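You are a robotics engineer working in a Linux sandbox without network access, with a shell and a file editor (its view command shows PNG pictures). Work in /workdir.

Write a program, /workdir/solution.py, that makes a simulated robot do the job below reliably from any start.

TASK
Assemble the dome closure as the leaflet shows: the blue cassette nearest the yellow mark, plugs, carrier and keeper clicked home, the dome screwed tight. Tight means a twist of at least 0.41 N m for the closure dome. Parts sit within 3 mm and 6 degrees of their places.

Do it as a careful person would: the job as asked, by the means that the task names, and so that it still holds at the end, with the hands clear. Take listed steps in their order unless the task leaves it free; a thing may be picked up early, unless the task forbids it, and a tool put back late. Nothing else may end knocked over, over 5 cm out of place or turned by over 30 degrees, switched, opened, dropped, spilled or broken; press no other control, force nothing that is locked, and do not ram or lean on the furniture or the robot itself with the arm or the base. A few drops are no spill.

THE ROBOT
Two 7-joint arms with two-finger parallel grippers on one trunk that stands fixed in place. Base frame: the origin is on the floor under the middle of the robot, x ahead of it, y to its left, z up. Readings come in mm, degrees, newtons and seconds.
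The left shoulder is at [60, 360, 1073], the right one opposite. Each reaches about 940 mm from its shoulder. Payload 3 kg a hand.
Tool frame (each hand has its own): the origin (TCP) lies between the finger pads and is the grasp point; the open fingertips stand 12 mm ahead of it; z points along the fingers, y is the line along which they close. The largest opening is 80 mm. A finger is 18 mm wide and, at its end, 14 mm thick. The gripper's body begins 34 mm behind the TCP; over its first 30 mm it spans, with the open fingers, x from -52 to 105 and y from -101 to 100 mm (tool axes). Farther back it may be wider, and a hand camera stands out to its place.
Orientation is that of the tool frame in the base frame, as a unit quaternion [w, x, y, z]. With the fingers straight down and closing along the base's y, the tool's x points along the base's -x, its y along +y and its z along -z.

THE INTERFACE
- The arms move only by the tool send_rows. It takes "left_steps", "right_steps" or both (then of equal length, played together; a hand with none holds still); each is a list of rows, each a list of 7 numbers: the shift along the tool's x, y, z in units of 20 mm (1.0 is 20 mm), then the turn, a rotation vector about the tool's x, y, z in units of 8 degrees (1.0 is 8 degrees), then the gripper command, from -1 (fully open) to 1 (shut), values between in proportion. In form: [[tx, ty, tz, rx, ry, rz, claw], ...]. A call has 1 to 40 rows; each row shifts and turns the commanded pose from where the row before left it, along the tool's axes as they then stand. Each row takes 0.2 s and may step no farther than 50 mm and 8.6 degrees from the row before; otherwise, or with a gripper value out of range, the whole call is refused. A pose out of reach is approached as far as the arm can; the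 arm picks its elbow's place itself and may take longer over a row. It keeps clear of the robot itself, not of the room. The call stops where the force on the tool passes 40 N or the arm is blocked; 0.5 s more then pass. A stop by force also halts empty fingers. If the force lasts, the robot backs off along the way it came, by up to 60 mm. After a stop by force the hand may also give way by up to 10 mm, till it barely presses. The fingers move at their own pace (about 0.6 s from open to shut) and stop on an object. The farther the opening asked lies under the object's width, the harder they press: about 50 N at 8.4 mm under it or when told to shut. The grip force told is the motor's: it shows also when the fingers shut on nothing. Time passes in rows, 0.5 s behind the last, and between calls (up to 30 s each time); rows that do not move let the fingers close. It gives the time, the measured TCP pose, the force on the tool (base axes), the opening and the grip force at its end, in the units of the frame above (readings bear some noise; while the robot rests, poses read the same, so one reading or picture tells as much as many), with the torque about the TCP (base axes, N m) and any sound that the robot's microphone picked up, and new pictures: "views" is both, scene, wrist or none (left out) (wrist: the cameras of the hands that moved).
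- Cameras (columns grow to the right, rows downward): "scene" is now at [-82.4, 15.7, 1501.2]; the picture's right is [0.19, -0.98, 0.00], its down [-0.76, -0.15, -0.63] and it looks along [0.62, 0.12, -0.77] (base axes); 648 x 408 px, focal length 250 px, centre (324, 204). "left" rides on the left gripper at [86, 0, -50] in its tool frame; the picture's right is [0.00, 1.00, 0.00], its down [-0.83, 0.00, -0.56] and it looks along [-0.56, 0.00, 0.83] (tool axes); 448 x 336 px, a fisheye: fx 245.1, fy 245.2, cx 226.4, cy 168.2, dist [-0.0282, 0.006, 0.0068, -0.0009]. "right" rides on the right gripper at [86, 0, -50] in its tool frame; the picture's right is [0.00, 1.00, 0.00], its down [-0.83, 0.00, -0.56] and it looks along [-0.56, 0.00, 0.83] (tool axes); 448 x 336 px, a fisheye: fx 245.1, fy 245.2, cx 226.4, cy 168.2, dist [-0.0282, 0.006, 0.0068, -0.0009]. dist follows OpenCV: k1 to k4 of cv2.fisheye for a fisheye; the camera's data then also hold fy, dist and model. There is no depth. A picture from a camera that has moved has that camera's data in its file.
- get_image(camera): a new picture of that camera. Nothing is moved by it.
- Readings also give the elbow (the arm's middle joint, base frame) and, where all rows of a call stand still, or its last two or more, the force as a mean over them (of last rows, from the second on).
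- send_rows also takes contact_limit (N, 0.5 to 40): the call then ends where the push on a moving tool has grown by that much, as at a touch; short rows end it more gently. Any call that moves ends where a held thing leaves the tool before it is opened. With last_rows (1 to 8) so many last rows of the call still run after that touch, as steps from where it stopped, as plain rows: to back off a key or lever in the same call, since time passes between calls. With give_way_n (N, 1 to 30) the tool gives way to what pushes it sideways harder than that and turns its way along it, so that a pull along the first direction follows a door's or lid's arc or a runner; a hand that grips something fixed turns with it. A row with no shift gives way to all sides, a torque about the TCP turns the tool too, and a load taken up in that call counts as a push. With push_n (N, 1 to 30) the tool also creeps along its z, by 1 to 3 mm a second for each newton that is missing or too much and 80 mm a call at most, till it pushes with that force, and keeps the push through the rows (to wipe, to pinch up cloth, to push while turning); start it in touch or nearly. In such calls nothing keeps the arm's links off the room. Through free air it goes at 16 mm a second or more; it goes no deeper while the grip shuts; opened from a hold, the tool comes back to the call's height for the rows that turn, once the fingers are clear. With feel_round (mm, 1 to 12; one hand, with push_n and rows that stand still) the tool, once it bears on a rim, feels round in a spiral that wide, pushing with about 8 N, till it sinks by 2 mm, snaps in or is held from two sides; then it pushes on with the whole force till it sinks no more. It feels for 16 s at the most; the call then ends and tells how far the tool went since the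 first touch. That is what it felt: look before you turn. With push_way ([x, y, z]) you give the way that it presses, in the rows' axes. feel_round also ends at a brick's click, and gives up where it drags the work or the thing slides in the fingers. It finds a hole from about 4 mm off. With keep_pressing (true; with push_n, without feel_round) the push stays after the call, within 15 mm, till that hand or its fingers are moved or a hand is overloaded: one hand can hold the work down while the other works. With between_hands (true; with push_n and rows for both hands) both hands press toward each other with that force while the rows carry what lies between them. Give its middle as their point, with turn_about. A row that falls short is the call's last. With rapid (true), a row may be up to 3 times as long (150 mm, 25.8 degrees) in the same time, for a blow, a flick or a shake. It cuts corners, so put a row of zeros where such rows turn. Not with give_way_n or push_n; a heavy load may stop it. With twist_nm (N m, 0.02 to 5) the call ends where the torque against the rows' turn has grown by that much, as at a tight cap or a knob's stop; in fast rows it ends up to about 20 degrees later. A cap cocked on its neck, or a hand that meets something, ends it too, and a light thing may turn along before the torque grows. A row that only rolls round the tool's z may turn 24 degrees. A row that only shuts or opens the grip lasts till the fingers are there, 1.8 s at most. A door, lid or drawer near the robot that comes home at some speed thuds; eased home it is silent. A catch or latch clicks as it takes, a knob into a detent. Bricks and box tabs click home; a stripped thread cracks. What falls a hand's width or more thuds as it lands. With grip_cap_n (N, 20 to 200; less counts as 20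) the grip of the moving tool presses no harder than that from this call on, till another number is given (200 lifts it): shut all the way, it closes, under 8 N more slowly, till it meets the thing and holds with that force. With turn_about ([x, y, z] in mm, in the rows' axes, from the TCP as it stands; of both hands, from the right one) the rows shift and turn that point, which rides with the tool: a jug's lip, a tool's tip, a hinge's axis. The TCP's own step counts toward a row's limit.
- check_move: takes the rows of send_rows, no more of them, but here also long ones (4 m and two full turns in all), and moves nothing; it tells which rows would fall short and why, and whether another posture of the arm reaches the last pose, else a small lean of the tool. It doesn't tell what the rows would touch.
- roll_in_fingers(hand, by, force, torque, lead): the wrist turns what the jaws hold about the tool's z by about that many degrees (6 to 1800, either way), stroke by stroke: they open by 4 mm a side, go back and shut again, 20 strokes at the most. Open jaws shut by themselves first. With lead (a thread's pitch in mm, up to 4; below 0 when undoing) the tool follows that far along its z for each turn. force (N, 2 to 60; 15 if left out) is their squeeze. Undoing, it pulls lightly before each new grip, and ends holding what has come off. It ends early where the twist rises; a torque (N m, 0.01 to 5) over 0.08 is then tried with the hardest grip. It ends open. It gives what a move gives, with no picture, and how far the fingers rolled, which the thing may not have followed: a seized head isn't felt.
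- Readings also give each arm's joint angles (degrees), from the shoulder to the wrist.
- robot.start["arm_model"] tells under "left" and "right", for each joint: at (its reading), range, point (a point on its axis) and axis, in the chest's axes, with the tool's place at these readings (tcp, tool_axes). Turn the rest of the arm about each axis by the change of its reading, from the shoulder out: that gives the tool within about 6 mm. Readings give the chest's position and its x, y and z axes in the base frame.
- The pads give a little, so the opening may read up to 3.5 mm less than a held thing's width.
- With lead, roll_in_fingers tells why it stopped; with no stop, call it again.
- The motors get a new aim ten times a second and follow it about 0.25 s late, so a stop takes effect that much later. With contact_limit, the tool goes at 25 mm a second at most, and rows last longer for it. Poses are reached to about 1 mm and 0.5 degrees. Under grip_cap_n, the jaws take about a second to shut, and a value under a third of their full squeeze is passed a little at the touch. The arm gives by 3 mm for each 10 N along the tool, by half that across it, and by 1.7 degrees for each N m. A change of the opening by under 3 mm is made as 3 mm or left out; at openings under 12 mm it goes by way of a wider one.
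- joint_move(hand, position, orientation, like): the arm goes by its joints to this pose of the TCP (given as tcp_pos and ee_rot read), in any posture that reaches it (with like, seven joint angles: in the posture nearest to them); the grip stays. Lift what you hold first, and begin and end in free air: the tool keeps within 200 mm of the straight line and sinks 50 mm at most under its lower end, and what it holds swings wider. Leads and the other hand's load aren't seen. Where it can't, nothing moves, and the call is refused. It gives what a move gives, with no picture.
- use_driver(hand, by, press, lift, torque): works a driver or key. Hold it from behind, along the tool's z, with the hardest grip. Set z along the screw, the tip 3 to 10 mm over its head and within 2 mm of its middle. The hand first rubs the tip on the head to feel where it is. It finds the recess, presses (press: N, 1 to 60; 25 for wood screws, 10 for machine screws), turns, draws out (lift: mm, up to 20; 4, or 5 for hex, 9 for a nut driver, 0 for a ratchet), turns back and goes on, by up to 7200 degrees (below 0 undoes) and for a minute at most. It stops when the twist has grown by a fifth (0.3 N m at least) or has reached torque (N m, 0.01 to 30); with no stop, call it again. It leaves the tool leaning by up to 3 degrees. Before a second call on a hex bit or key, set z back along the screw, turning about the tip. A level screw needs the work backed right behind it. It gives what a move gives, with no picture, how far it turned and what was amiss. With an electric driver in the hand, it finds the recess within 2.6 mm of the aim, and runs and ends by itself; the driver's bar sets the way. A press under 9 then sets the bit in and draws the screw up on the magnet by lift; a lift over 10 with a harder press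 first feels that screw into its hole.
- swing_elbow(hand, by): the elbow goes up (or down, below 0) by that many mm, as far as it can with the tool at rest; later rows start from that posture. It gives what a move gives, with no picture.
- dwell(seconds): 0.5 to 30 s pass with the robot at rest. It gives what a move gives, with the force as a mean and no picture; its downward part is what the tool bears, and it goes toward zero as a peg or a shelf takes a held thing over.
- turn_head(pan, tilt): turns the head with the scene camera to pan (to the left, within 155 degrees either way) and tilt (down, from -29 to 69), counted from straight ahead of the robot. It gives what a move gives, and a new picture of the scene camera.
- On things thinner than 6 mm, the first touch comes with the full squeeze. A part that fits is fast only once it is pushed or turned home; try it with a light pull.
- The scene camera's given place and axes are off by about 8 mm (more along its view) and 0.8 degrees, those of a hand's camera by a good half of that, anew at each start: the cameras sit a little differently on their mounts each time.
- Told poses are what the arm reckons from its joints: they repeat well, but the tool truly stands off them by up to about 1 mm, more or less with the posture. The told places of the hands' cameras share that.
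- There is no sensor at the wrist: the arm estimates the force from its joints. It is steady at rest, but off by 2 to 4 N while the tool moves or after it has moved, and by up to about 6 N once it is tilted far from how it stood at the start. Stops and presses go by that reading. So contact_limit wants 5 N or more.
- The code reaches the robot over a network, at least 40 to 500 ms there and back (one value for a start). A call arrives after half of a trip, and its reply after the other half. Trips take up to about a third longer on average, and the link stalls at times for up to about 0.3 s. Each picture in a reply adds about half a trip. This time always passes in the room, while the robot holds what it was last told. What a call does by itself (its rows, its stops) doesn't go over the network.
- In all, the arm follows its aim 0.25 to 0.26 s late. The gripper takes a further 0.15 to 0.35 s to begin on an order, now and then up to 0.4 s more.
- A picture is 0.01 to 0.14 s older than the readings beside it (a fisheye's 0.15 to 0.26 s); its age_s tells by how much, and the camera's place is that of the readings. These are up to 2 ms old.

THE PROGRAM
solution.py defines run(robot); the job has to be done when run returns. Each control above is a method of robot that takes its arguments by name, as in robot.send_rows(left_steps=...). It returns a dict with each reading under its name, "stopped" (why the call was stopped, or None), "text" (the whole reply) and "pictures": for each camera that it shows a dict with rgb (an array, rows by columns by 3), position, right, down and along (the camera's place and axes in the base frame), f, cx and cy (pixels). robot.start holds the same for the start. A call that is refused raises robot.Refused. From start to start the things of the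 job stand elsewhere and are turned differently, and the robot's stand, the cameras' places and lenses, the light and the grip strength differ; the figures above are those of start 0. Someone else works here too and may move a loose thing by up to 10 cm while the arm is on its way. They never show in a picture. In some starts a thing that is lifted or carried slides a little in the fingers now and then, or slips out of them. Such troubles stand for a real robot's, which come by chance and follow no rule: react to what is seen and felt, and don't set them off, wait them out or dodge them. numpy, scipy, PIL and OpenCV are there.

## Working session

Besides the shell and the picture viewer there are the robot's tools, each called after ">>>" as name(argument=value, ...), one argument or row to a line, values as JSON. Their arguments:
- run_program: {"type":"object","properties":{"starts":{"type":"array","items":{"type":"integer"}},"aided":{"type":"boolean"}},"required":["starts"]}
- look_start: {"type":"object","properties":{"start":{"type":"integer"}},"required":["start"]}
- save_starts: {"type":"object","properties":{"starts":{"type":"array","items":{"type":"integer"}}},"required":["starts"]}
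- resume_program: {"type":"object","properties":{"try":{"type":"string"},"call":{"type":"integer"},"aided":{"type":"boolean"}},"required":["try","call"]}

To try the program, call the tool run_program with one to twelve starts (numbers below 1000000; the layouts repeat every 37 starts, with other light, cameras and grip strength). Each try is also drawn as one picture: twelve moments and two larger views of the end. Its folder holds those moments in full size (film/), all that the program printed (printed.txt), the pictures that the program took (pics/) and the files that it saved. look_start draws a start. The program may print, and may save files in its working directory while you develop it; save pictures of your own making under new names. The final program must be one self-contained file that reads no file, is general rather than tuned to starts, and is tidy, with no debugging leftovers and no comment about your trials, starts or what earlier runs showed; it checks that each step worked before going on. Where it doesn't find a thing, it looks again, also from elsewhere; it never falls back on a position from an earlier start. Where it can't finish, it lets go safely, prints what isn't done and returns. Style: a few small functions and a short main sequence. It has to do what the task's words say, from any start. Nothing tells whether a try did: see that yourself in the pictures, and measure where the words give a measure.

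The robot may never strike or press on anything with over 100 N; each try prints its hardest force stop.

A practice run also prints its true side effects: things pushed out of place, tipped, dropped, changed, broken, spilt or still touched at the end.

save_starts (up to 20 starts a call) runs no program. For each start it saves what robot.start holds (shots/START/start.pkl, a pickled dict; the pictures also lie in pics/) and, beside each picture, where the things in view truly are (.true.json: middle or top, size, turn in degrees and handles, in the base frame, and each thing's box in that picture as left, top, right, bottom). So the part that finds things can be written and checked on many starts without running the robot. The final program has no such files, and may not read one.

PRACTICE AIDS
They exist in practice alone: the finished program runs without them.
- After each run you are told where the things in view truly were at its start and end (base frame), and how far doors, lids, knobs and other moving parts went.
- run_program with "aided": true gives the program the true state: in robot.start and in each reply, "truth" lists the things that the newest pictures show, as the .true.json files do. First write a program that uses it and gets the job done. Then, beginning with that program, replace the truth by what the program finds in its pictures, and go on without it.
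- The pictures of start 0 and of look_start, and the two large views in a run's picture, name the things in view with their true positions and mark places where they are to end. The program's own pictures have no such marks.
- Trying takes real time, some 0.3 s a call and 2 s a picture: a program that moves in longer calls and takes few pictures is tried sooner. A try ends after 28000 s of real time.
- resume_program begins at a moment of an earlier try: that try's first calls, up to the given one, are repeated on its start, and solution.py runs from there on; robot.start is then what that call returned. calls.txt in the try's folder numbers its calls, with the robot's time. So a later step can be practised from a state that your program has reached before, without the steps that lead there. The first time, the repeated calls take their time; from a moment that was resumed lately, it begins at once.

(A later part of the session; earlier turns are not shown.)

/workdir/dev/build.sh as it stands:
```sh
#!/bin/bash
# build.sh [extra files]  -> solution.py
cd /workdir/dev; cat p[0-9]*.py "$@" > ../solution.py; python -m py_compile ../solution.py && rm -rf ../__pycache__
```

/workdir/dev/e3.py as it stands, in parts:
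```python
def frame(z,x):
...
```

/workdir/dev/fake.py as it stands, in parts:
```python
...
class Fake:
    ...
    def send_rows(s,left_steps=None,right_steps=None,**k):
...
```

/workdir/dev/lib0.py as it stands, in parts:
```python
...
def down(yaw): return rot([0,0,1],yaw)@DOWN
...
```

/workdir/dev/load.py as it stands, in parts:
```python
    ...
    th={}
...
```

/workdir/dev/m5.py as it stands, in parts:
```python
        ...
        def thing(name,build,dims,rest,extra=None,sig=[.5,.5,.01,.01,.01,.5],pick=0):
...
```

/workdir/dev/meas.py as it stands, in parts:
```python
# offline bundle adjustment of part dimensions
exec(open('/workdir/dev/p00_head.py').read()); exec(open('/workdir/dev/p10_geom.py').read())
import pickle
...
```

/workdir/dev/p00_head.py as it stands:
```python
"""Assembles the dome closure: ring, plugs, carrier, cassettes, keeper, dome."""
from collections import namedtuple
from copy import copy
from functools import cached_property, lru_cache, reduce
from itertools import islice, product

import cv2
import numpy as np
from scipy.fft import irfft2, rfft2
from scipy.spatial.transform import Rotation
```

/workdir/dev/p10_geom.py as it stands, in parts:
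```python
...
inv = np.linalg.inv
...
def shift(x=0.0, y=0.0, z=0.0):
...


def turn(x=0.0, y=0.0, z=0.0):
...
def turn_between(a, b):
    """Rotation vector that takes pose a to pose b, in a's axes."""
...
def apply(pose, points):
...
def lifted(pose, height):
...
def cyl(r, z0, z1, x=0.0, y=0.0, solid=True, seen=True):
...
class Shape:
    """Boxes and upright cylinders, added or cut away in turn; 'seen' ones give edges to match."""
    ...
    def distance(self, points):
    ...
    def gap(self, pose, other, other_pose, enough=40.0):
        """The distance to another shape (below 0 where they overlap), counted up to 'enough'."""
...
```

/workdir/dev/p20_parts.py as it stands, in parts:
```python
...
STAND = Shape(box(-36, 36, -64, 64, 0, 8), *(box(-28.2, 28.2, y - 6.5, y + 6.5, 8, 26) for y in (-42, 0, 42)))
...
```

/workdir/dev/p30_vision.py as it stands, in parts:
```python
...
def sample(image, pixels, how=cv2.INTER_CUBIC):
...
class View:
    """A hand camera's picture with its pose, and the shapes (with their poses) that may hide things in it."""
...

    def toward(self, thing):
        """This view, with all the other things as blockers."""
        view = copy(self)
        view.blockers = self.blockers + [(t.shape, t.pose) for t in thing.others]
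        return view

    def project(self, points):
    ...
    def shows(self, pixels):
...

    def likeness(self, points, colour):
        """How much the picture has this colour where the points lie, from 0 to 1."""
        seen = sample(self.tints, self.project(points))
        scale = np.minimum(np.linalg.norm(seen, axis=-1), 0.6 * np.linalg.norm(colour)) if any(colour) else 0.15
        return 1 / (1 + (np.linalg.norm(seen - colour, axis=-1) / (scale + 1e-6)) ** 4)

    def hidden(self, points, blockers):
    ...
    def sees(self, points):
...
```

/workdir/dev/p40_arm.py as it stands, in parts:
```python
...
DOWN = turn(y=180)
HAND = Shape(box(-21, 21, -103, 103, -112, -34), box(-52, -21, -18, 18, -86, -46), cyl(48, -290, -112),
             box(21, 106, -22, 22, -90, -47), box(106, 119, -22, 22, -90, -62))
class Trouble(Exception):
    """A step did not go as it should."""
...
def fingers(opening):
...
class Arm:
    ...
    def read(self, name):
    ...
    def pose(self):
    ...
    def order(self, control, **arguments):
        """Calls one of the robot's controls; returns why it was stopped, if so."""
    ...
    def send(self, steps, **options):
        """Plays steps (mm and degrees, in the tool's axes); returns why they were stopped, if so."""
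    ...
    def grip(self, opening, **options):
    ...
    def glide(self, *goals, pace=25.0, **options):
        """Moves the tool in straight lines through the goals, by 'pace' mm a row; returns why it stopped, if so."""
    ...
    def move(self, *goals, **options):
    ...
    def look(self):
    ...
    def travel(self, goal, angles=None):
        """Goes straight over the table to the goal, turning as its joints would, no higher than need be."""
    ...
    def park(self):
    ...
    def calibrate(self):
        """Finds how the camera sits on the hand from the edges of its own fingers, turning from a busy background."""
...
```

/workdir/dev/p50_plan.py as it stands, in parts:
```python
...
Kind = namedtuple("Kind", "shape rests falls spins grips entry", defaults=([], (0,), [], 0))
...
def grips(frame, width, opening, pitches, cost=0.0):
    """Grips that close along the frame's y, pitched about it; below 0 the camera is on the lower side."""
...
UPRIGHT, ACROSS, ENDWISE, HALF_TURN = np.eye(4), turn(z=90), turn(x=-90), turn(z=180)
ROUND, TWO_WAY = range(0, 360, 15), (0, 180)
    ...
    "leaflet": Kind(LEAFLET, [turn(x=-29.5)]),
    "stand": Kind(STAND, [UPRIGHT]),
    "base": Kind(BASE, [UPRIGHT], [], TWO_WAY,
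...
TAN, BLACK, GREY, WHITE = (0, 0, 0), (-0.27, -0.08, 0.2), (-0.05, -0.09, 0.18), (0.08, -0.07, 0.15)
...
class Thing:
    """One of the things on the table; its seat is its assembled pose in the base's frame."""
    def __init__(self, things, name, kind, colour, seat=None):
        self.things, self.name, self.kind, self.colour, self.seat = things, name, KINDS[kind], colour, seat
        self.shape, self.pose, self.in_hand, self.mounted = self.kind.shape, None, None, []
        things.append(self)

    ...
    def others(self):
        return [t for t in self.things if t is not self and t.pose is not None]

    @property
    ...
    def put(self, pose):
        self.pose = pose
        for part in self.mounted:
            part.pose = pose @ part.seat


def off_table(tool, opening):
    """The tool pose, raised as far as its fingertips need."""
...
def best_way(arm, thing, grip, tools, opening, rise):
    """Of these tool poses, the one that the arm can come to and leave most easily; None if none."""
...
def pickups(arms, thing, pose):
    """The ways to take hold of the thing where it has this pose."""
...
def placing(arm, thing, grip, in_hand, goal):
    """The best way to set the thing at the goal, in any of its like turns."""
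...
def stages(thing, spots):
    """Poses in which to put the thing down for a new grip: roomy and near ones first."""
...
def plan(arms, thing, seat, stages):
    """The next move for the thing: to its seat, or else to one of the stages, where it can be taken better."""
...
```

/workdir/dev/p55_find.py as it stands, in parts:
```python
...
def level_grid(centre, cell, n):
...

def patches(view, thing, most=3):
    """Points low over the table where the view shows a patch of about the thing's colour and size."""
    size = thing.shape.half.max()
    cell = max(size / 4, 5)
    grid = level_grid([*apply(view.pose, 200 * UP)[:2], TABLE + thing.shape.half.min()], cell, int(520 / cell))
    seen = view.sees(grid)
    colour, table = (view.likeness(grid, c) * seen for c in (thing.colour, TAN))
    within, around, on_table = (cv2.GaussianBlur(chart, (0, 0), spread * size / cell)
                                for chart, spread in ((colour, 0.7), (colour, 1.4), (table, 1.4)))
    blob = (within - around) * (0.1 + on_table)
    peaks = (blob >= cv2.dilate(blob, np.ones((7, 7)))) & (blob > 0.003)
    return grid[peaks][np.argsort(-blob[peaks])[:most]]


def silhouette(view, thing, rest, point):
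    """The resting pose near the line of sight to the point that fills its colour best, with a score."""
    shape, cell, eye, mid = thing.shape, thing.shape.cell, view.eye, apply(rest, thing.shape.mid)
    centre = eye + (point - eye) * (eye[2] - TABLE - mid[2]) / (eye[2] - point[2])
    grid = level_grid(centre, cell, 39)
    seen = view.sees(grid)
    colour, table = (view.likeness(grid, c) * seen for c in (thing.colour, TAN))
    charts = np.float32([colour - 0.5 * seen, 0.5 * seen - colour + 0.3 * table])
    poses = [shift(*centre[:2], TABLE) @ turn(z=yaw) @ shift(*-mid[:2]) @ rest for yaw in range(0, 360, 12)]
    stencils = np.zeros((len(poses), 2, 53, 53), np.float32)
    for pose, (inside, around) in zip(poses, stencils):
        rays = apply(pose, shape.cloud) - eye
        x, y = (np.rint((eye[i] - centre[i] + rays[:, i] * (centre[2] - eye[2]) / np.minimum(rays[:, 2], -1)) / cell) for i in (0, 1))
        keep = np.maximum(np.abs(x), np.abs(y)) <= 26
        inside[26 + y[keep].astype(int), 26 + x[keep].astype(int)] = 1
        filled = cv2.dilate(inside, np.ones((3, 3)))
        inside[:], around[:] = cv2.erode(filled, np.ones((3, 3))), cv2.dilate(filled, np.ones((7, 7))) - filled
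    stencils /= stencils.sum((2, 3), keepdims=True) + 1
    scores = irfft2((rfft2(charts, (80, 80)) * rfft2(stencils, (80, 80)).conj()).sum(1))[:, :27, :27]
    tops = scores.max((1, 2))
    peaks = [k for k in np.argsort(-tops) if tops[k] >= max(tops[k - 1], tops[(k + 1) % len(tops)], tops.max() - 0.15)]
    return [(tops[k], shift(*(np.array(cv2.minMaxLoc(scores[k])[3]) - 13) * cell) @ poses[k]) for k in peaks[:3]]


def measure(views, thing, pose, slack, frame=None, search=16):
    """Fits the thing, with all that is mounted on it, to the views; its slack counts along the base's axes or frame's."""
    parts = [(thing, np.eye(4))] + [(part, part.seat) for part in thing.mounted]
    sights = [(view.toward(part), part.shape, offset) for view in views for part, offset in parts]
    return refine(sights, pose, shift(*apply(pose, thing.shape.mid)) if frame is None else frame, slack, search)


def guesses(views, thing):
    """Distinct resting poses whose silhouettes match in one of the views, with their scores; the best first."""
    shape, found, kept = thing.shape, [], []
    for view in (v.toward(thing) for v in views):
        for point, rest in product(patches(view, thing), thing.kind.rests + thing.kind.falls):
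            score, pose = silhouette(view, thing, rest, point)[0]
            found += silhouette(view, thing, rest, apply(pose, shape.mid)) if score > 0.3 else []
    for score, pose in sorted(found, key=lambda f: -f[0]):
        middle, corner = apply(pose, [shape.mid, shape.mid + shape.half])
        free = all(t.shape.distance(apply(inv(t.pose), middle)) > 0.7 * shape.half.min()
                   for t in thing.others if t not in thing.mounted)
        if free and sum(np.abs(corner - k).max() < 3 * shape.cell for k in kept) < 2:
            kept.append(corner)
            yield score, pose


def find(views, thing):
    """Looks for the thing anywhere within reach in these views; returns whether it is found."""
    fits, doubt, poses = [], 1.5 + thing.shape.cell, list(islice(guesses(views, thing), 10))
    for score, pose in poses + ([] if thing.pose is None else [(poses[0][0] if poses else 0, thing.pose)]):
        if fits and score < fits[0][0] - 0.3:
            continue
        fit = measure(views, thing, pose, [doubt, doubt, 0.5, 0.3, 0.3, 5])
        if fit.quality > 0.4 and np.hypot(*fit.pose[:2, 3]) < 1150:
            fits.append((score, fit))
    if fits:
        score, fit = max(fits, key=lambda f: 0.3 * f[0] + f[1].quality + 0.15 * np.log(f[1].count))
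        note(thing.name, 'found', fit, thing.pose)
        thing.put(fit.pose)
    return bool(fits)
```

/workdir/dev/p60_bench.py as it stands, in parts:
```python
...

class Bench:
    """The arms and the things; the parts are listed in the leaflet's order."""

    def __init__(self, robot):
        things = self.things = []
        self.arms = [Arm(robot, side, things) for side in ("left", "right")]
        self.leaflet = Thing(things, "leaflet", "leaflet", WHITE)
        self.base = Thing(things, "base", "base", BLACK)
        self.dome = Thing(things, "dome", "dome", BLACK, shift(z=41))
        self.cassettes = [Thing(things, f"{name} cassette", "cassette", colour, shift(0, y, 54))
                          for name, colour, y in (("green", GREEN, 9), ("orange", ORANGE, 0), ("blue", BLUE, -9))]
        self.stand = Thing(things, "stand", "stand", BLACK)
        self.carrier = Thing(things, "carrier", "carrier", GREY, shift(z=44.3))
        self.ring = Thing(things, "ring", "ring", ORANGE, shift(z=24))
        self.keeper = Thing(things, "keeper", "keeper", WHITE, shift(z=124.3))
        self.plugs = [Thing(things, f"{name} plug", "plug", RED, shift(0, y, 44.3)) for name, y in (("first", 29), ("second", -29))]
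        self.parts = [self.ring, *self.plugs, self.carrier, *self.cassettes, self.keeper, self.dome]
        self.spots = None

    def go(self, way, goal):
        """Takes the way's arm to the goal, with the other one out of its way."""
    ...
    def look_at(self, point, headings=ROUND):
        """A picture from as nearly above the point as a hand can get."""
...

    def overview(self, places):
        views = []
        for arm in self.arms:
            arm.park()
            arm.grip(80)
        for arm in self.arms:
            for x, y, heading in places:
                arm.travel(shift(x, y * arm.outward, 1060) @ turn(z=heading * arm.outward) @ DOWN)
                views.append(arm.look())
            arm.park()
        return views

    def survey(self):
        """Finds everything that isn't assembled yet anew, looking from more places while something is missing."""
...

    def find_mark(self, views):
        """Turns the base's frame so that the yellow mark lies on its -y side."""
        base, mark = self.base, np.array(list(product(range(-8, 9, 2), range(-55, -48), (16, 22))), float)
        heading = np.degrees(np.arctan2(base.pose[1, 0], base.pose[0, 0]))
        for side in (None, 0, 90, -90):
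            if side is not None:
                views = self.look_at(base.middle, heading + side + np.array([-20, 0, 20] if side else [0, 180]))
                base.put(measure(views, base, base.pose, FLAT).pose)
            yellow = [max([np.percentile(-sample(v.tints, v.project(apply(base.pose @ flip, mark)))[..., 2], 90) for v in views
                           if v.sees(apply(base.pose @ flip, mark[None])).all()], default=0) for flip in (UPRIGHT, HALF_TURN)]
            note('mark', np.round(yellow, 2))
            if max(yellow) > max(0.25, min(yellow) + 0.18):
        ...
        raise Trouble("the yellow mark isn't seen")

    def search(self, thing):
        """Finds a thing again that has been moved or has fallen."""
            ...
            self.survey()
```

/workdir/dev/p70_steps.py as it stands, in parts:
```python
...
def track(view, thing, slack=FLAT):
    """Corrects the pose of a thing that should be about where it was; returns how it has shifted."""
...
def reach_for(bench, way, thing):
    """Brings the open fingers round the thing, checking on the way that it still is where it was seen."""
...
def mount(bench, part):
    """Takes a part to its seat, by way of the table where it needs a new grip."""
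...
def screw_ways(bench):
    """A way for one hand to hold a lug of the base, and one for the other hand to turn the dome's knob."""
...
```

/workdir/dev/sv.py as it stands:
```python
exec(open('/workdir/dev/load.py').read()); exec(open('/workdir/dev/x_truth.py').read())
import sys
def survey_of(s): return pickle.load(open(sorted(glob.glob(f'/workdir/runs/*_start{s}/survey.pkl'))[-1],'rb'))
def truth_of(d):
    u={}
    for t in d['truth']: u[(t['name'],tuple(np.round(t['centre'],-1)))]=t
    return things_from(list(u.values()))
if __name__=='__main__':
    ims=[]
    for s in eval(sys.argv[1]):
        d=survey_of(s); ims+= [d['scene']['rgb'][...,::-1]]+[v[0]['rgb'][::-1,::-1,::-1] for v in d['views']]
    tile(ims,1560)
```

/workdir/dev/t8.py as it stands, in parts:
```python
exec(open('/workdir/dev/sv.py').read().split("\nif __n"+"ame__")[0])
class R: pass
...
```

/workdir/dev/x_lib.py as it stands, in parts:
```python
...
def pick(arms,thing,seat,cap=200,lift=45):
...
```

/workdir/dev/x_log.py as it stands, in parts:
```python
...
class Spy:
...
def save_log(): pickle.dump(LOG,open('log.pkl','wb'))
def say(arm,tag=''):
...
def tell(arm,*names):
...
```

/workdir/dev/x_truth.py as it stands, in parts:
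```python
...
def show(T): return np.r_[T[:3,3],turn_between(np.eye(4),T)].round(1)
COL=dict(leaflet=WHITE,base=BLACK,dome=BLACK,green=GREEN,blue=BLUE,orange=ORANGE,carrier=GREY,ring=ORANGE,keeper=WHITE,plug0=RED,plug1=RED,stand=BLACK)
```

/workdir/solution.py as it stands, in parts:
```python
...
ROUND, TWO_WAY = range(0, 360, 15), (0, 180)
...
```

```bash
cd /workdir/dev; cat > x4.py <<'E'

def run(robot):
    np.set_printoptions(precision=2,suppress=True,linewidth=200)
    robot=Spy(robot); bench=Bench(robot)
    try:
        for arm in bench.arms: arm.calibrate()
        bench.survey()
        for part in (bench.ring,bench.dome): mount(bench,part)
        hold,way=screw_ways(bench); h,a=hold.arm,way.arm
        reach_for(bench,hold,bench.base); h.grip(0,grip_cap_n=200); say(h,'hold')
        a.travel(way.tool@shift(z=-50),way.angles); a.grip(62)
        v=a.look(); tool=track(v,bench.base)@way.tool; tell(a,'dome','base')
        a.move(tool,pace=5,contact_limit=10); say(a,'at knob')
        print('CALL',robot.n)
        for k in range(4):
            a.order(robot.roll_in_fingers,hand=a.side,by=360,force=20,torque=0.5,lead=3); say(a,'roll'); print(a.read('joint angles')); a.look(); tell(a,'dome','base','ring')
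    except Trouble as e: print('TROUBLE',e)
    finally: save_log()
E
./build.sh x_truth.py x_log.py x4.py
```

```text
(no output)
```

>>> run_program(
  starts=[39],
  aided=true,
)

```text
start 39: the program ran to its end; ended at 208 s after 82 calls; force stops 0; side effects: none; picture: runs/023_start39/film.png
truly, at the start (base frame, mm): closure base middle [638.0, 127.0, 766.0], turned 46.0 degrees; blue splice cassette middle [504.0, 241.0, 788.0], turned -70.0 degrees; orange splice cassette middle [543.0, 256.0, 788.0], turned -70.0 degrees; green splice cassette middle [465.0, 227.0, 788.0], turned -70.0 degrees; sealing ring middle [776.0, -186.0, 744.0], turned -79.0 degrees; port plug middle [530.0, -64.0, 748.0], turned -115.0 degrees; port plug middle [465.0, 124.0, 748.0], turned 119.0 degrees; cassette carrier middle [634.0, -59.0, 755.0], turned 17.0 degrees; cassette keeper middle [769.0, 122.0, 747.0], turned -105.0 degrees; closure dome middle [849.0, -20.0, 787.0], turned -33.0 degrees; slotted stand middle [504.0, 241.0, 753.0], turned -70.0 degrees
truly, at the end (base frame, mm): closure base middle [638.0, 127.0, 766.0], turned 46.0 degrees; blue splice cassette middle [504.0, 241.0, 788.0], turned -70.0 degrees; orange splice cassette middle [543.0, 256.0, 788.0], turned -70.0 degrees; green splice cassette middle [465.0, 227.0, 788.0], turned -70.0 degrees; sealing ring middle [776.0, -186.0, 744.0], turned -79.0 degrees; port plug middle [530.0, -64.0, 748.0], turned -115.0 degrees; port plug middle [465.0, 124.0, 748.0], turned 119.0 degrees; cassette carrier middle [634.0, -59.0, 755.0], turned 17.0 degrees; cassette keeper middle [769.0, 122.0, 747.0], turned -105.0 degrees; closure dome middle [849.0, -20.0, 787.0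], turned -33.0 degrees
  leaflet found q0.61 n1397 [835.4 148.4 742.3 -28.4  11.9 -45.9]
  base found q0.51 n1944 [639.2 126.5 738.7  -0.    0.1  45.8]
  dome found q0.54 n934 [811.1 -81.2 786.6 -44.4  81.8  44.4]
  orange cassette found q0.47 n338 [546.  256.7 747.5   0.    0.  105.6]
  blue cassette found q0.78 n173 [ 411.   323.6  748.     0.3   -0.6 -134.3]
  carrier found q0.56 n1352 [626.8 -27.7 754.2  89.   13.   13.2]
  ring found q0.59 n1244 [ 777.6 -187.6  739.4   -0.     0.3    0. ]
  keeper found q0.72 n559 [ 770.5  121.6  740.2   -0.    -0.  -105.2]
  first plug found q0.61 n317 [525.9 -74.3 747.6 -49.6  79.7  49.6]
  second plug found q0.60 n284 [462.3 132.9 747.6  50.4  79.4 -50.3]
TROUBLE not found: green cassette
```

```bash
cd /workdir/dev; python sh2.py 023; python sh2.py 023 "range(20,60)" 1.0
```

```text
[(2, 'l'), (4, 'l'), (6, 'l'), (8, 'r'), (10, 'r'), (12, 'r'), (21, 'l'), (24, 'l'), (29, 'r'), (32, 'r'), (39, 'l'), (42, 'l'), (47, 'r'), (50, 'r'), (57, 'l'), (60, 'l'), (65, 'r'), (68, 'r'), (75, 'l'), (80, 'r')]
```

View /tmp/a.png

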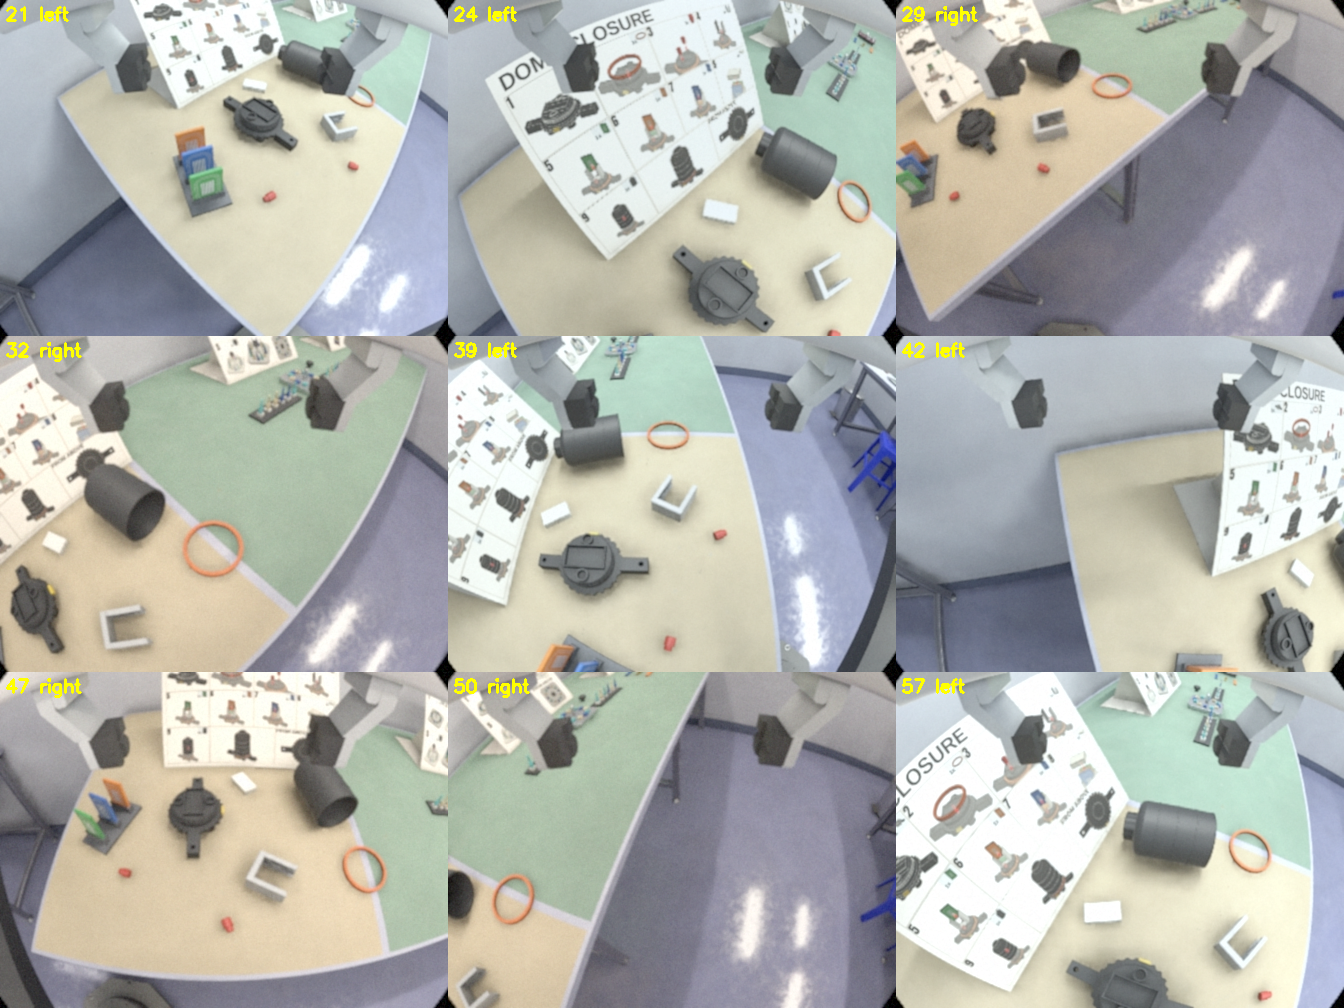

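```bash
cd /workdir/dev; python - <<'E'
def sub(f,a,b,n=1):
    s=open(f).read(); assert s.count(a)>=1,(f,a); open(f,'w').write(s.replace(a,b) if n==0 else s.replace(a,b,n))
sub('p00_head.py','islice, product','islice, permutations, product')
sub('p30_vision.py','''    def toward(self, thing):
        """This view, with all the other things as blockers."""
        view = copy(self)
        view.blockers = self.blockers + [(t.shape, t.pose) for t in thing.others]
        return view
''','''    def toward(self, thing, *blockers):
        """This view, with all the other things as blockers too."""
        view = copy(self)
        view.blockers = [*self.blockers, *blockers, *((t.shape, t.pose) for t in thing.others)]
        return view
''')
sub('p30_vision.py','''    def likeness(self, points, colour):
        """How much the picture has this colour where the points lie, from 0 to 1."""
        seen = sample(self.tints, self.project(points))
        scale = np.minimum(np.linalg.norm(seen, axis=-1), 0.6 * np.linalg.norm(colour)) if any(colour) else 0.15
        return 1 / (1 + (np.linalg.norm(seen - colour, axis=-1) / (scale + 1e-6)) ** 4)
''','''    def likeness(self, points, *colours):
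        """How much the picture has one of these colours where the points lie, from 0 to 1."""
        seen, best = sample(self.tints, self.project(points)), 0
        for colour in colours:
            scale = np.minimum(np.linalg.norm(seen, axis=-1), 0.6 * np.linalg.norm(colour)) if any(colour) else 0.15
            best = np.maximum(best, 1 / (1 + (np.linalg.norm(seen - colour, axis=-1) / (scale + 1e-6)) ** 4))
        return best
''')
sub('p50_plan.py','self.kind.shape, None, None, []','self.kind.shape, None, None, {}')
sub('p50_plan.py','''        return [t for t in self.things if t is not self and t.pose is not None]
''','''        return [t for t in self.things if t not in self.pieces and t.pose is not None]

    @property
    def pieces(self):
        """The thing and all that is mounted on it, with their poses in its frame."""
        return {self: UPRIGHT, **self.mounted}
''')
sub('p50_plan.py','''        self.pose = pose
        for part in self.mounted:
            part.pose = pose @ part.seat
''','''        for piece, offset in self.pieces.items():
            piece.pose = pose @ offset
''')
sub('p50_plan.py','"stand": Kind(STAND, [UPRIGHT])','"stand": Kind(STAND, [UPRIGHT], [], TWO_WAY)')
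sub('p55_find.py','''    seen = view.sees(grid)
    colour, table = (view.likeness(grid, c) * seen for c in (thing.colour, TAN))
    within''','''    _, colour, table = charts(view, thing, grid)
    within''')
sub('p55_find.py','''def patches(''','''def charts(view, thing, grid):
    """Where on the grid the view is free, where it shows the thing's colours, and where the table's."""
    seen = view.sees(grid)
    return seen, view.likeness(grid, *{piece.colour for piece in thing.pieces}) * seen, view.likeness(grid, TAN) * seen


def patches(''')
sub('p55_find.py','''    grid = level_grid(centre, cell, 39)
    seen = view.sees(grid)
    colour, table = (view.likeness(grid, c) * seen for c in (thing.colour, TAN))
    charts = np.float32([colour - 0.5 * seen, 0.5 * seen - colour + 0.3 * table])
''','''    seen, colour, table = charts(view, thing, level_grid(centre, cell, 39))
    gains = np.float32([colour - 0.5 * seen, 0.5 * seen - colour + 0.3 * table])
    cloud = np.vstack([apply(offset, piece.shape.cloud) for piece, offset in thing.pieces.items()])
''')
sub('p55_find.py','apply(pose, shape.cloud) - eye','apply(pose, cloud) - eye')
sub('p55_find.py','rfft2(charts,','rfft2(gains,')
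sub('p55_find.py','''    parts = [(thing, np.eye(4))] + [(part, part.seat) for part in thing.mounted]
    sights = [(view.toward(part), part.shape, offset) for view in views for part, offset in parts]
''','''    pieces = thing.pieces.items()
    sights = [(view.toward(thing, *((p.shape, pose @ o) for p, o in pieces if p is not piece)), piece.shape, offset)
              for view in views for piece, offset in pieces]
''')
sub('p55_find.py','''        free = all(t.shape.distance(apply(inv(t.pose), middle)) > 0.7 * shape.half.min()
                   for t in thing.others if t not in thing.mounted)
''','''        free = all(t.shape.distance(apply(inv(t.pose), middle)) > 0.7 * shape.half.min() for t in thing.others)
''')
sub('p55_find.py','''        note(thing.name, 'found', fit, thing.pose)
        thing.put(fit.pose)
''','''        likes = [fit.pose @ turn(z=spin) for spin in thing.kind.spins]
        like = fit.pose if thing.pose is None else min(likes, key=lambda p: np.linalg.norm(turn_between(thing.pose, p)))
        note(thing.name, 'found', fit._replace(pose=like), thing.pose)
        thing.put(like)
''')
E
cat > f5.py <<'E'
exec(open('/workdir/dev/sv.py').read().split("\nif __n"+"ame__")[0])
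SLOTS=[shift(0,y,8) for y in (-42,0,42)]
Q={}
def note(n,w,f,*a): Q[n]=f
for s in eval(sys.argv[1]):
    d=survey_of(s); T=truth_of(d); things=[]; t0=time.time()
    views=[View(l,p,[(fingers(80),tp)]) for l,p,tp in d['views']]
    N={n:Thing(things,n,'cassette' if n in('green','blue','orange') else n.rstrip('01'),COL[n]) for n in 'leaflet base dome stand green orange blue'.split()}
    for n in('leaflet','base','dome'): N[n].pose=T[n].pose if n in T else None
    st=N['stand']; C=[N[c] for c in('green','orange','blue')]; st.mounted=dict(zip(C,SLOTS))
    ok=find(views,st)
    if not ok: print(s,'MISSED',flush=True); continue
    top=np.array([[(x,0,z) for x in range(-18,19,6) for z in (72,76)]],float)
    M=np.array([[sum((v.likeness(apply(st.pose@sl,top),c.colour)*v.shows(v.project(apply(st.pose@sl,top)))).mean() for v in views) for sl in SLOTS] for c in C])
    sc=sorted([(sum(M[i,p[i]] for i in range(3)),p) for p in permutations(range(3))])
    st.mounted={c:SLOTS[k] for c,k in zip(C,sc[-1][1])}; st.put(st.pose)
    print(s,f"q{Q['stand'].quality:.2f} n{Q['stand'].count}",[round(float(np.linalg.norm(c.middle-T[c.name].middle)),1) for c in C],f'{sc[-1][0]:.1f} {sc[-2][0]:.1f} {time.time()-t0:.0f}s',flush=True)
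E
export OMP_NUM_THREADS=1 OPENBLAS_NUM_THREADS=1; python f5.py "range(37,55)" > /tmp/o1 & python f5.py "range(55,74)" >/tmp/o2; wait; cat /tmp/o1 /tmp/o2
```

```text
37 q0.77 n875 [0.4, 0.5, 0.6] 2.1 1.0 4s
38 q0.66 n1443 [1.4, 1.2, 1.4] 3.7 1.3 4s
39 q0.61 n1778 [0.7, 1.4, 1.3] 5.9 2.5 3s
40 q0.56 n1390 [0.7, 0.7, 0.4] 5.1 2.0 3s
41 q0.43 n1631 [1.0, 0.6, 0.8] 3.3 1.5 4s
42 q0.55 n2423 [1.2, 0.7, 1.0] 7.8 3.0 5s
43 q0.60 n1997 [1.1, 0.9, 1.3] 7.2 3.0 4s
44 q0.43 n1645 [14.0, 13.3, 13.6] 5.0 2.0 4s
45 q0.64 n1819 [0.6, 1.2, 1.2] 5.2 2.2 7s
46 q0.66 n1374 [0.6, 0.9, 0.7] 5.0 2.0 4s
47 q0.59 n1368 [0.8, 1.1, 0.8] 3.9 1.9 7s
48 q0.70 n1610 [1.1, 1.4, 1.0] 5.0 2.0 4s
49 q0.54 n2404 [1.1, 0.5, 0.8] 8.3 3.0 5s
50 q0.64 n1471 [1.8, 1.3, 1.5] 5.2 2.0 4s
51 q0.57 n2266 [1.8, 1.5, 1.1] 7.9 3.0 6s
52 q0.56 n2641 [1.9, 2.0, 1.9] 8.1 3.1 8s
53 q0.67 n1954 [1.5, 0.9, 1.2] 6.3 3.0 5s
54 q0.60 n2304 [1.4, 0.5, 1.1] 7.7 3.0 7s
55 q0.66 n2466 [1.5, 1.7, 1.8] 7.7 3.0 5s
56 q0.54 n2785 [0.7, 0.9, 0.8] 10.4 3.9 6s
57 q0.62 n2508 [2.5, 2.6, 2.0] 8.1 3.1 5s
58 q0.66 n2700 [0.1, 1.0, 0.4] 8.7 3.3 6s
59 q0.61 n1927 [0.9, 0.6, 0.7] 6.8 3.0 4s
60 q0.67 n1989 [1.3, 1.3, 1.1] 6.9 3.0 4s
61 q0.70 n1962 [1.8, 1.4, 1.6] 6.8 3.0 5s
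62 q0.63 n2546 [0.7, 0.6, 0.7] 8.0 3.1 11s
63 q0.57 n1809 [1.5, 1.3, 1.7] 6.7 3.0 5s
64 q0.63 n2341 [1.2, 1.2, 1.6] 8.5 3.1 6s
65 q0.68 n1328 [1.0, 1.0, 0.4] 4.0 1.8 4s
66 q0.65 n2779 [1.2, 0.8, 1.2] 10.2 4.0 10s
67 q0.52 n1255 [0.9, 1.3, 0.6] 2.9 1.1 3s
68 q0.62 n1491 [1.2, 0.7, 0.9] 5.0 2.0 4s
69 q0.55 n2432 [1.8, 1.3, 2.0] 7.6 3.0 5s
70 q0.66 n1619 [0.8, 1.0, 0.7] 4.5 2.0 5s
71 q0.72 n1357 [1.5, 1.0, 1.2] 5.2 2.0 3s
72 q0.69 n2341 [0.8, 1.2, 1.3] 7.5 3.0 6s
73 q0.68 n2664 [0.6, 0.8, 1.1] 8.9 3.6 7s
```

```bash
cd /workdir/dev; python - <<'E'
def sub(f,a,b,n=1):
    s=open(f).read(); assert s.count(a)>=1,(f,a); open(f,'w').write(s.replace(a,b) if n==0 else s.replace(a,b,n))
sub('p55_find.py',"for spin in thing.kind.spins]","for spin in (range(360) if thing.kind.spins is ROUND else thing.kind.spins)]")
s=open('p60_bench.py').read()
a=s.index('    def overview'); b=s.index('    def find_mark'); c=s.index('    def search')
s=s[:a]+'''    def survey(self, missing):
        """Finds these things, looking from more places while one is missing; returns the views."""
        views = []
        for arm in self.arms:
            arm.park()
            arm.grip(80)
        for places in LOOKOUTS:
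            for arm in self.arms:
                for x, y, heading in places:
                    arm.travel(shift(x, y * arm.outward, 1060) @ turn(z=heading * arm.outward) @ DOWN)
                    views.append(arm.look())
                arm.park()
            missing = [thing for thing in missing if not find(views, thing)]
            if not missing:
                break
        if set(missing) - {self.leaflet}:
            raise Trouble("not found: " + ", ".join(thing.name for thing in missing))
        return views

    def search(self, thing):
        """Finds a thing again that may have been moved or may have fallen."""
        if not find(self.look_at(thing.middle), thing):
            self.survey([thing])

    def take_stock(self):
        """Finds everything, and the spots between the things where a part may be put down."""
        views = self.survey([thing for thing in self.things if thing not in self.cassettes])
        self.sort_cassettes(views)
        self.find_mark(views)
        hull = cv2.convexHull(np.float32([t.middle[:2] for t in self.things if t is not self.leaflet]))
        self.spots = np.array([spot for spot in product(range(250, 950, 20), range(-700, 700, 20))
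                               if cv2.pointPolygonTest(hull, spot, False) >= 0], float)

    def sort_cassettes(self, views):
        """Tells by their colours which cassette stands in which slot."""
        stand, strip = self.stand, np.array([list(product(range(-18, 19, 6), [0], (72, 76)))], float)

        def match(cassette, slot):
            points = apply(stand.pose @ slot, strip)
            return sum(np.mean(v.likeness(points, cassette.colour) * v.shows(v.project(points))) for v in views)

        order = max(permutations(self.cassettes), key=lambda order: sum(map(match, order, SLOTS)))
        if min(map(match, order, SLOTS)) < 0.2:
            raise Trouble("the cassettes' colours aren't seen")
        stand.mounted = dict(zip(order, SLOTS))
        stand.put(stand.pose)

'''+s[b:c].rstrip()+'\n'
s=s.replace('class Bench:','''SLOTS = [shift(0, y, 8) for y in (-42, 0, 42)]
LOOKOUTS = [[(370, 200, 0), (700, 200, 0)], [(520, 60, -45), (600, 420, 30)],
            [(740, 100, -20), (400, 420, 70)], [(330, 100, -100)]]


class Bench:''')
s=s.replace("        self.spots = None\n","        self.stand.mounted, self.spots = dict(zip(self.cassettes, SLOTS)), None\n")
open('p60_bench.py','w').write(s)
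E
cat > p70_steps.py <<'E'


# ---------------------------------------------------------------- the steps of the job

FLAT = [3, 3, 0.3, 0.2, 0.2, 3]
HELD = [2.5, 0.5, 2.5, 0.8, 4, 0.8]
SWEEP = Shape(cyl(125, 208, 300), cyl(75, 300, 480))


def stayed(view, thing):
    """Finds the thing in the view; returns whether it is still about where it was."""
    pose, middle = thing.pose, thing.middle
    if not find([view], thing):
        raise Trouble(f"the {thing.name} isn't where it was")
    return np.linalg.norm(thing.middle - middle) < 8 and np.linalg.norm(turn_between(pose, thing.pose)) < 15


def track(view, thing):
    """Corrects the pose of a thing that was seen a moment ago."""
    fit = measure([view], thing, thing.pose, FLAT)
    note(thing.name, 'tracked', fit, thing.pose)
    if fit.quality < 0.3 or np.linalg.norm(apply(fit.pose, thing.shape.mid) - thing.middle) > 4:
        raise Trouble(f"the {thing.name} has been moved")
    thing.put(fit.pose)


def check_load(arm, grip, view):
    """Checks that the part is still held, and measures how."""
    part = arm.load
    if abs(arm.width - grip.width + 1) > 3 or arm.width < 1.5:
        raise Trouble(f"the {part.name} isn't held")
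    fit = measure([view], part, part.pose, HELD, arm.pose)
    note(part.name, 'held', fit, part.pose, arm.pose)
    if fit.quality < 0.3:
        raise Trouble(f"the {part.name} has slid in the fingers")
    part.pose, part.in_hand = fit.pose, inv(arm.pose) @ fit.pose


def reach_for(bench, way, thing):
    """Brings the open fingers round the thing, checking on the way that it stays; returns the grip's pose."""
    arm, grip = way.arm, inv(thing.pose) @ way.tool
    bench.go(way, way.tool @ shift(z=-50))
    arm.grip(way.grip.opening)
    if not stayed(arm.look(), thing):
        raise Trouble(f"the {thing.name} has been moved")
    tool = off_table(thing.pose @ grip, way.grip.opening)
    grip = inv(thing.pose) @ tool
    arm.move(tool @ shift(z=-25), pace=10, contact_limit=15)
    arm.move(tool, pace=5, contact_limit=12)
    track(arm.look(), thing)
    return thing.pose @ grip


def take(bench, way, part):
    arm, tool = way.arm, reach_for(bench, way, bench.stand if part in bench.stand.mounted else part)
    miss = (inv(arm.pose) @ tool)[:3, 3] * [1, 0, 1]
    arm.grip(0, grip_cap_n=20 if part is bench.ring else 200)
    bench.stand.mounted.pop(part, None)
    arm.load, part.in_hand = part, shift(*miss) @ inv(tool) @ part.pose
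    arm.move(lifted(arm.pose, 45), pace=10)
    check_load(arm, way.grip, arm.look())


def let_go(arm, opening):
    arm.load = None
    arm.grip(opening)
    arm.move(arm.pose @ shift(z=-50), pace=15)


def put_down(bench, arm, grip, stages):
    """Sets the held part on the table, in the first of these poses that the arm can reach."""
    part = arm.load
    way = next(filter(None, (placing(arm, part, grip, part.in_hand, stage) for stage in stages)), None)
    if not way:
        raise Trouble(f"no place to put the {part.name}")
    bench.go(way, lifted(way.tool, 25))
    arm.glide(lifted(way.tool, -1.5), pace=4, contact_limit=6)
    let_go(arm, grip.width + 12)


def line_up(bench, arm, grip, drop):
    """Brings the held part just over its seat; returns the seat's pose."""
    part, base = arm.load, bench.base
    for _ in range(4):
        way = placing(arm, part, grip, part.in_hand, lifted(base.pose @ part.seat, drop))
        if not way:
            raise Trouble(f"the {part.name} can't be set in as it is held")
        seat = inv(base.pose) @ way.tool @ part.in_hand
        bench.go(way, lifted(way.tool, part.kind.entry + 15))
        view = arm.look()
        check_load(arm, grip, view)
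        if part is bench.dome or stayed(view, base):
            break
    arm.move(lifted(base.pose @ seat, part.kind.entry + 3) @ inv(part.in_hand), pace=4, contact_limit=8)
    view = arm.look()
    check_load(arm, grip, view)
    if part is not bench.dome:
        track(view, base)
    arm.move(lifted(base.pose @ seat, part.kind.entry) @ inv(part.in_hand), pace=3, contact_limit=8)
    return base.pose @ seat


def press_home(arm):
    """Pushes straight down, harder and harder, till a click is heard."""
    before = arm.clicks
    for force in (15, 22, 30):
        if arm.clicks == before:
            arm.send([np.zeros(6)] * 7, push_n=force, push_way=(-arm.pose[2, :3]).tolist())
            say(arm, f'push{force}')
    if arm.clicks == before:
        arm.glide(lifted(arm.pose, -5), pace=0.7)
        say(arm, f'shove')
    return arm.clicks > before


def set_in(bench, arm, grip):
    """Sets the held part into its seat and lets go."""
    part, clicks = arm.load, arm.clicks
    seat = line_up(bench, arm, grip, 28 if part is bench.ring else 0)
    arm.glide(lifted(seat, 0 if part is bench.ring else -4) @ inv(part.in_hand), pace=3, contact_limit=6)
    say(arm, 'in'); note('   off', show(inv(seat) @ part.pose))
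    if part in (*bench.plugs, bench.carrier, bench.keeper):
        if arm.clicks == clicks and not press_home(arm):
            raise Trouble(f"the {part.name} doesn't click home")
    elif (part.pose - seat)[2, 3] > 3:
        raise Trouble(f"the {part.name} doesn't go all the way down")
    let_go(arm, grip.width + 10)
    part.pose = bench.base.pose @ part.seat
    fit = measure([arm.look()], part, part.pose, [1.5, 1.5, 3, 3, 3, 2])
    note(part.name, 'seated', fit, part.pose); tell(arm, part.name.split()[-1] if 'cass' not in part.name else part.name.split()[0])
    bench.base.mounted[part] = part.seat


def recover(bench, part, arm, grip):
    """Frees the hand after a trouble, and finds the base and the part again."""
    if arm.load and arm.width > 1.5:
        arm.move(lifted(arm.pose, part.kind.entry + 10), pace=5)
        put_down(bench, arm, grip, stages(part, bench.spots))
    else:
        let_go(arm, grip.opening)
    bench.search(bench.base)
    bench.search(bench.stand if part in bench.stand.mounted else part)


def mount(bench, part):
    """Takes a part to its seat, by way of the table where it needs a new grip."""
    for _ in range(10):
        seat = lifted(bench.base.pose @ part.seat, 28 if part is bench.ring else 0)
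        move = plan(bench.arms, part, seat, stages(part, bench.spots))
        arm, grip = move.pick.arm, move.pick.grip
        note('PLAN', part.name, arm.side, [i for i, g in enumerate(part.kind.grips) if g is grip], round(move.cost, 1), 'direct' if move.goal is seat else show(move.goal))
        try:
            take(bench, move.pick, part)
            if move.goal is seat:
                return set_in(bench, arm, grip)
            put_down(bench, arm, grip, [move.goal])
        except Trouble as trouble:
            print(f"{part.name}: {trouble}; trying again")
            say(arm, 'TROUBLE')
            recover(bench, part, arm, grip)
    raise Trouble(f"the {part.name} couldn't be set in")


def screw_ways(bench):
    """A way for one hand to hold a lug of the base, and one for the other hand to turn the dome's knob."""
    base, dome, knob = bench.base, bench.dome, bench.dome.kind.grips[0]
    pairs = []
    for hold in pickups(bench.arms, base, base.pose):
        arm = next(arm for arm in bench.arms if arm is not hold.arm)
        way = best_way(arm, dome, knob, [dome.pose @ turn(z=s) @ knob.pose for s in ROUND], knob.opening, 40)
        room = HAND.gap(hold.tool, SWEEP, base.pose)
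        pairs += [(hold.cost + way.cost - room / 20, hold, way)] if way else []
    if not pairs:
        raise Trouble("no way to hold the base and turn the dome")
    return min(pairs, key=lambda pair: pair[0])[1:]
E
sed -i 's/bench.survey()/bench.take_stock()/; s/v=a.look(); tool=track(v,bench.base)@way.tool;/rel=inv(bench.base.pose)@way.tool; track(a.look(),bench.base); tool=bench.base.pose@rel;/' x4.py; ./build.sh x_truth.py x_log.py x4.py
```

```text
(no output)
```

>>> run_program(
  starts=[39],
  aided=true,
)

```text
start 39: the program ran to its end; ended at 447 s after 142 calls; force stops 0; side effects: dc base is still touched; picture: runs/024_start39/film.png
truly, at the start (base frame, mm): closure base middle [638.0, 127.0, 766.0], turned 46.0 degrees; blue splice cassette middle [504.0, 241.0, 788.0], turned -70.0 degrees; orange splice cassette middle [543.0, 256.0, 788.0], turned -70.0 degrees; green splice cassette middle [465.0, 227.0, 788.0], turned -70.0 degrees; sealing ring middle [776.0, -186.0, 744.0], turned -79.0 degrees; port plug middle [530.0, -64.0, 748.0], turned -115.0 degrees; port plug middle [465.0, 124.0, 748.0], turned 119.0 degrees; cassette carrier middle [634.0, -59.0, 755.0], turned 17.0 degrees; cassette keeper middle [769.0, 122.0, 747.0], turned -105.0 degrees; closure dome middle [849.0, -20.0, 787.0], turned -33.0 degrees; slotted stand middle [504.0, 241.0, 753.0], turned -70.0 degrees
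truly, at the end (base frame, mm): closure base middle [637.0, 127.0, 766.0], turned 45.0 degrees; blue splice cassette middle [504.0, 241.0, 788.0], turned -70.0 degrees; orange splice cassette middle [543.0, 256.0, 788.0], turned -70.0 degrees; green splice cassette middle [465.0, 227.0, 788.0], turned -70.0 degrees; sealing ring middle [637.0, 128.0, 768.0], turned -108.0 degrees; port plug middle [465.0, 124.0, 748.0], turned 119.0 degrees; cassette carrier middle [634.0, -59.0, 755.0], turned 17.0 degrees; cassette keeper middle [769.0, 122.0, 747.0], turned -105.0 degrees; closure dome middle [637.0, 127.0, 844.0], turned 144.0 degrees; slotted stand middle [504.0, 241.0, 753.0], turned -70.0 degrees; leaflet middle [901.0, 214.0, 873.0], turned -46.0 degrees
   0.4  0.   0.1 -0.4]
  dome held q0.63 n50 [-0.  -0.1  0.2  0.   0.1  0. ]
  dome held q0.64 n50 [-0. -0.  0.  0.  0.  0.]
[116] t286 in [637.9 135.8 921.1] F[1.6 3.9 2.9] T[ 0.21 -0.12 -0.16] w46.6 g45.0 stopped in row 35 (left hand): the force on the tool changed by as muc
     off [-0.3 -0.2 -0.4 -0.2  0.1  0.2]
  dome seated q0.79 n63 [-0.4 -0.3 -0.6 -0.2  0.3 -0. ]
   truth closure dome [637.0, 128.0, 853.0] 145.0 0 [781.0, 925.0]
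  base found q0.54 n297 [ 0.5  0.9  0.2 -0.1  0.2  0.1]
  base tracked q0.53 n187 [-0.7 -1.1  0.3 -0.   0.  -0.2]
[129] t318 hold [578.1  67.9 761.4] F[-1.66 -2.28 -0.77] T[ 0.34 -0.18  0.02] w21.8 g45.0 
  base tracked q0.45 n388 [-0.7  0.5  0.   0.1  0.1 -1. ]
   truth closure base [637.0, 127.0, 766.0] 46.0 0 [740.0, 792.0]
   truth closure dome [637.0, 127.0, 853.0] 145.0 0 [781.0, 925.0]
[134] t330 at knob [636.8 126.7 924.5] F[ 1.1 -2.1  0.9] T[ 0.15  0.13 -0.02] w61.8 g0.0 
CALL 134
[135] t362 roll [636.7 126.8 921.3] F[ 0.94 -0.41  1.28] T[-0.01  0.07 -0.1 ] w71.4 g0.1 fingers rolled: 360.0 | strokes: 4
[-101.1  -46.4  113.9  107.    47.8   61.1  -82.3]
   truth closure base [637.0, 127.0, 766.0] 46.0 0 [740.0, 792.0]
   truth sealing ring [637.0, 128.0, 768.0] -108.0 0 [764.0, 772.0]
   truth closure dome [637.0, 127.0, 850.0] 145.0 0 [778.0, 922.0]
[137] t395 roll [637.1 126.9 918.7] F[ 1.11 -0.18  1.33] T[0.05 0.27 0.02] w71.8 g0.1 fingers rolled: 360.0 | strokes: 4
[-100.7  -46.5  114.1  107.6   48.1   59.8  -83. ]
   truth closure base [637.0, 127.0, 766.0] 46.0 0 [740.0, 792.0]
   truth sealing ring [637.0, 128.0, 768.0] -108.0 0 [764.0, 772.0]
   truth closure dome [637.0, 127.0, 847.0] 144.0 0 [775.0, 919.0]
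[139] t429 roll [636.9 126.6 915.7] F[ 0.58 -0.82  1.08] T[ 0.04  0.09 -0.01] w71.8 g0.1 fingers rolled: 360.0 | strokes: 4
[-100.5  -46.6  114.4  108.1   47.8   58.5  -82.5]
   truth closure base [637.0, 127.0, 766.0] 46.0 0 [740.0, 792.0]
   truth sealing ring [637.0, 128.0, 768.0] -108.0 0 [764.0, 772.0]
   truth closure dome [637.0, 127.0, 844.0] 145.0 0 [772.0, 916.0]
[141] t446 roll [636.5 126.2 915.6] F[ 0.91 -0.18  0.94] T[ 0.03  0.04 -0.02] w72.2 g0.0 fingers rolled: 17.0 | strokes: 2 | stopped: the twist at the wrist rose to the torque asked for
[-102.6  -44.2  117.1  107.8   44.9   57.9  -99.4]
   truth closure base [637.0, 127.0, 766.0] 45.0 0 [740.0, 792.0]
   truth sealing ring [637.0, 128.0, 768.0] -108.0 0 [764.0, 772.0]
   truth closure dome [637.0, 127.0, 844.0] 144.0 0 [772.0, 916.0]
```

```bash
cd /workdir/dev
cat > ../solution.py <<'E'
import numpy as np
def run(robot):
    np.set_printoptions(precision=2,suppress=True,linewidth=200)
    C=np.array([637,127,0.])
    def tw(r,s):
        F=np.array(r.get(s+'_mean force',r[s+'_contact_force'])); return r[s+'_torque'][2]+np.cross((np.array(r[s+'_tcp_pos'])-C)/1000,F)[2]
    def rep(r,tag):
        tr={t['name']:t for t in r.get('truth') or []}
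        print(tag,f"L{tw(r,'left'):.2f} R{tw(r,'right'):.2f}",r['right_width'],r.get('heard'),r['stopped'],[(tr[n]['yaw'],tr[n]['centre'][2]) for n in('closure base','closure dome') if n in tr])
    Z=[0]*6
    r=robot.send_rows(right_steps=[Z+[-0.6]]*3,views='wrist'); print(list(r)); rep(r,'open')
    r=robot.send_rows(right_steps=[Z+[1]],grip_cap_n=200); r=robot.dwell(seconds=0.5); rep(r,'shut')
    for k in range(22):
        r=robot.send_rows(right_steps=[[0,0,0,0,0,1.0/8*(1 if k<8 else 2),1]]+[Z+[1]]*2,views='wrist' if k%3==0 else 'none'); rep(r,k)
    r=robot.send_rows(right_steps=[Z+[-0.6]]*3,views='wrist'); rep(r,'open')
E
```

```text
(no output)
```

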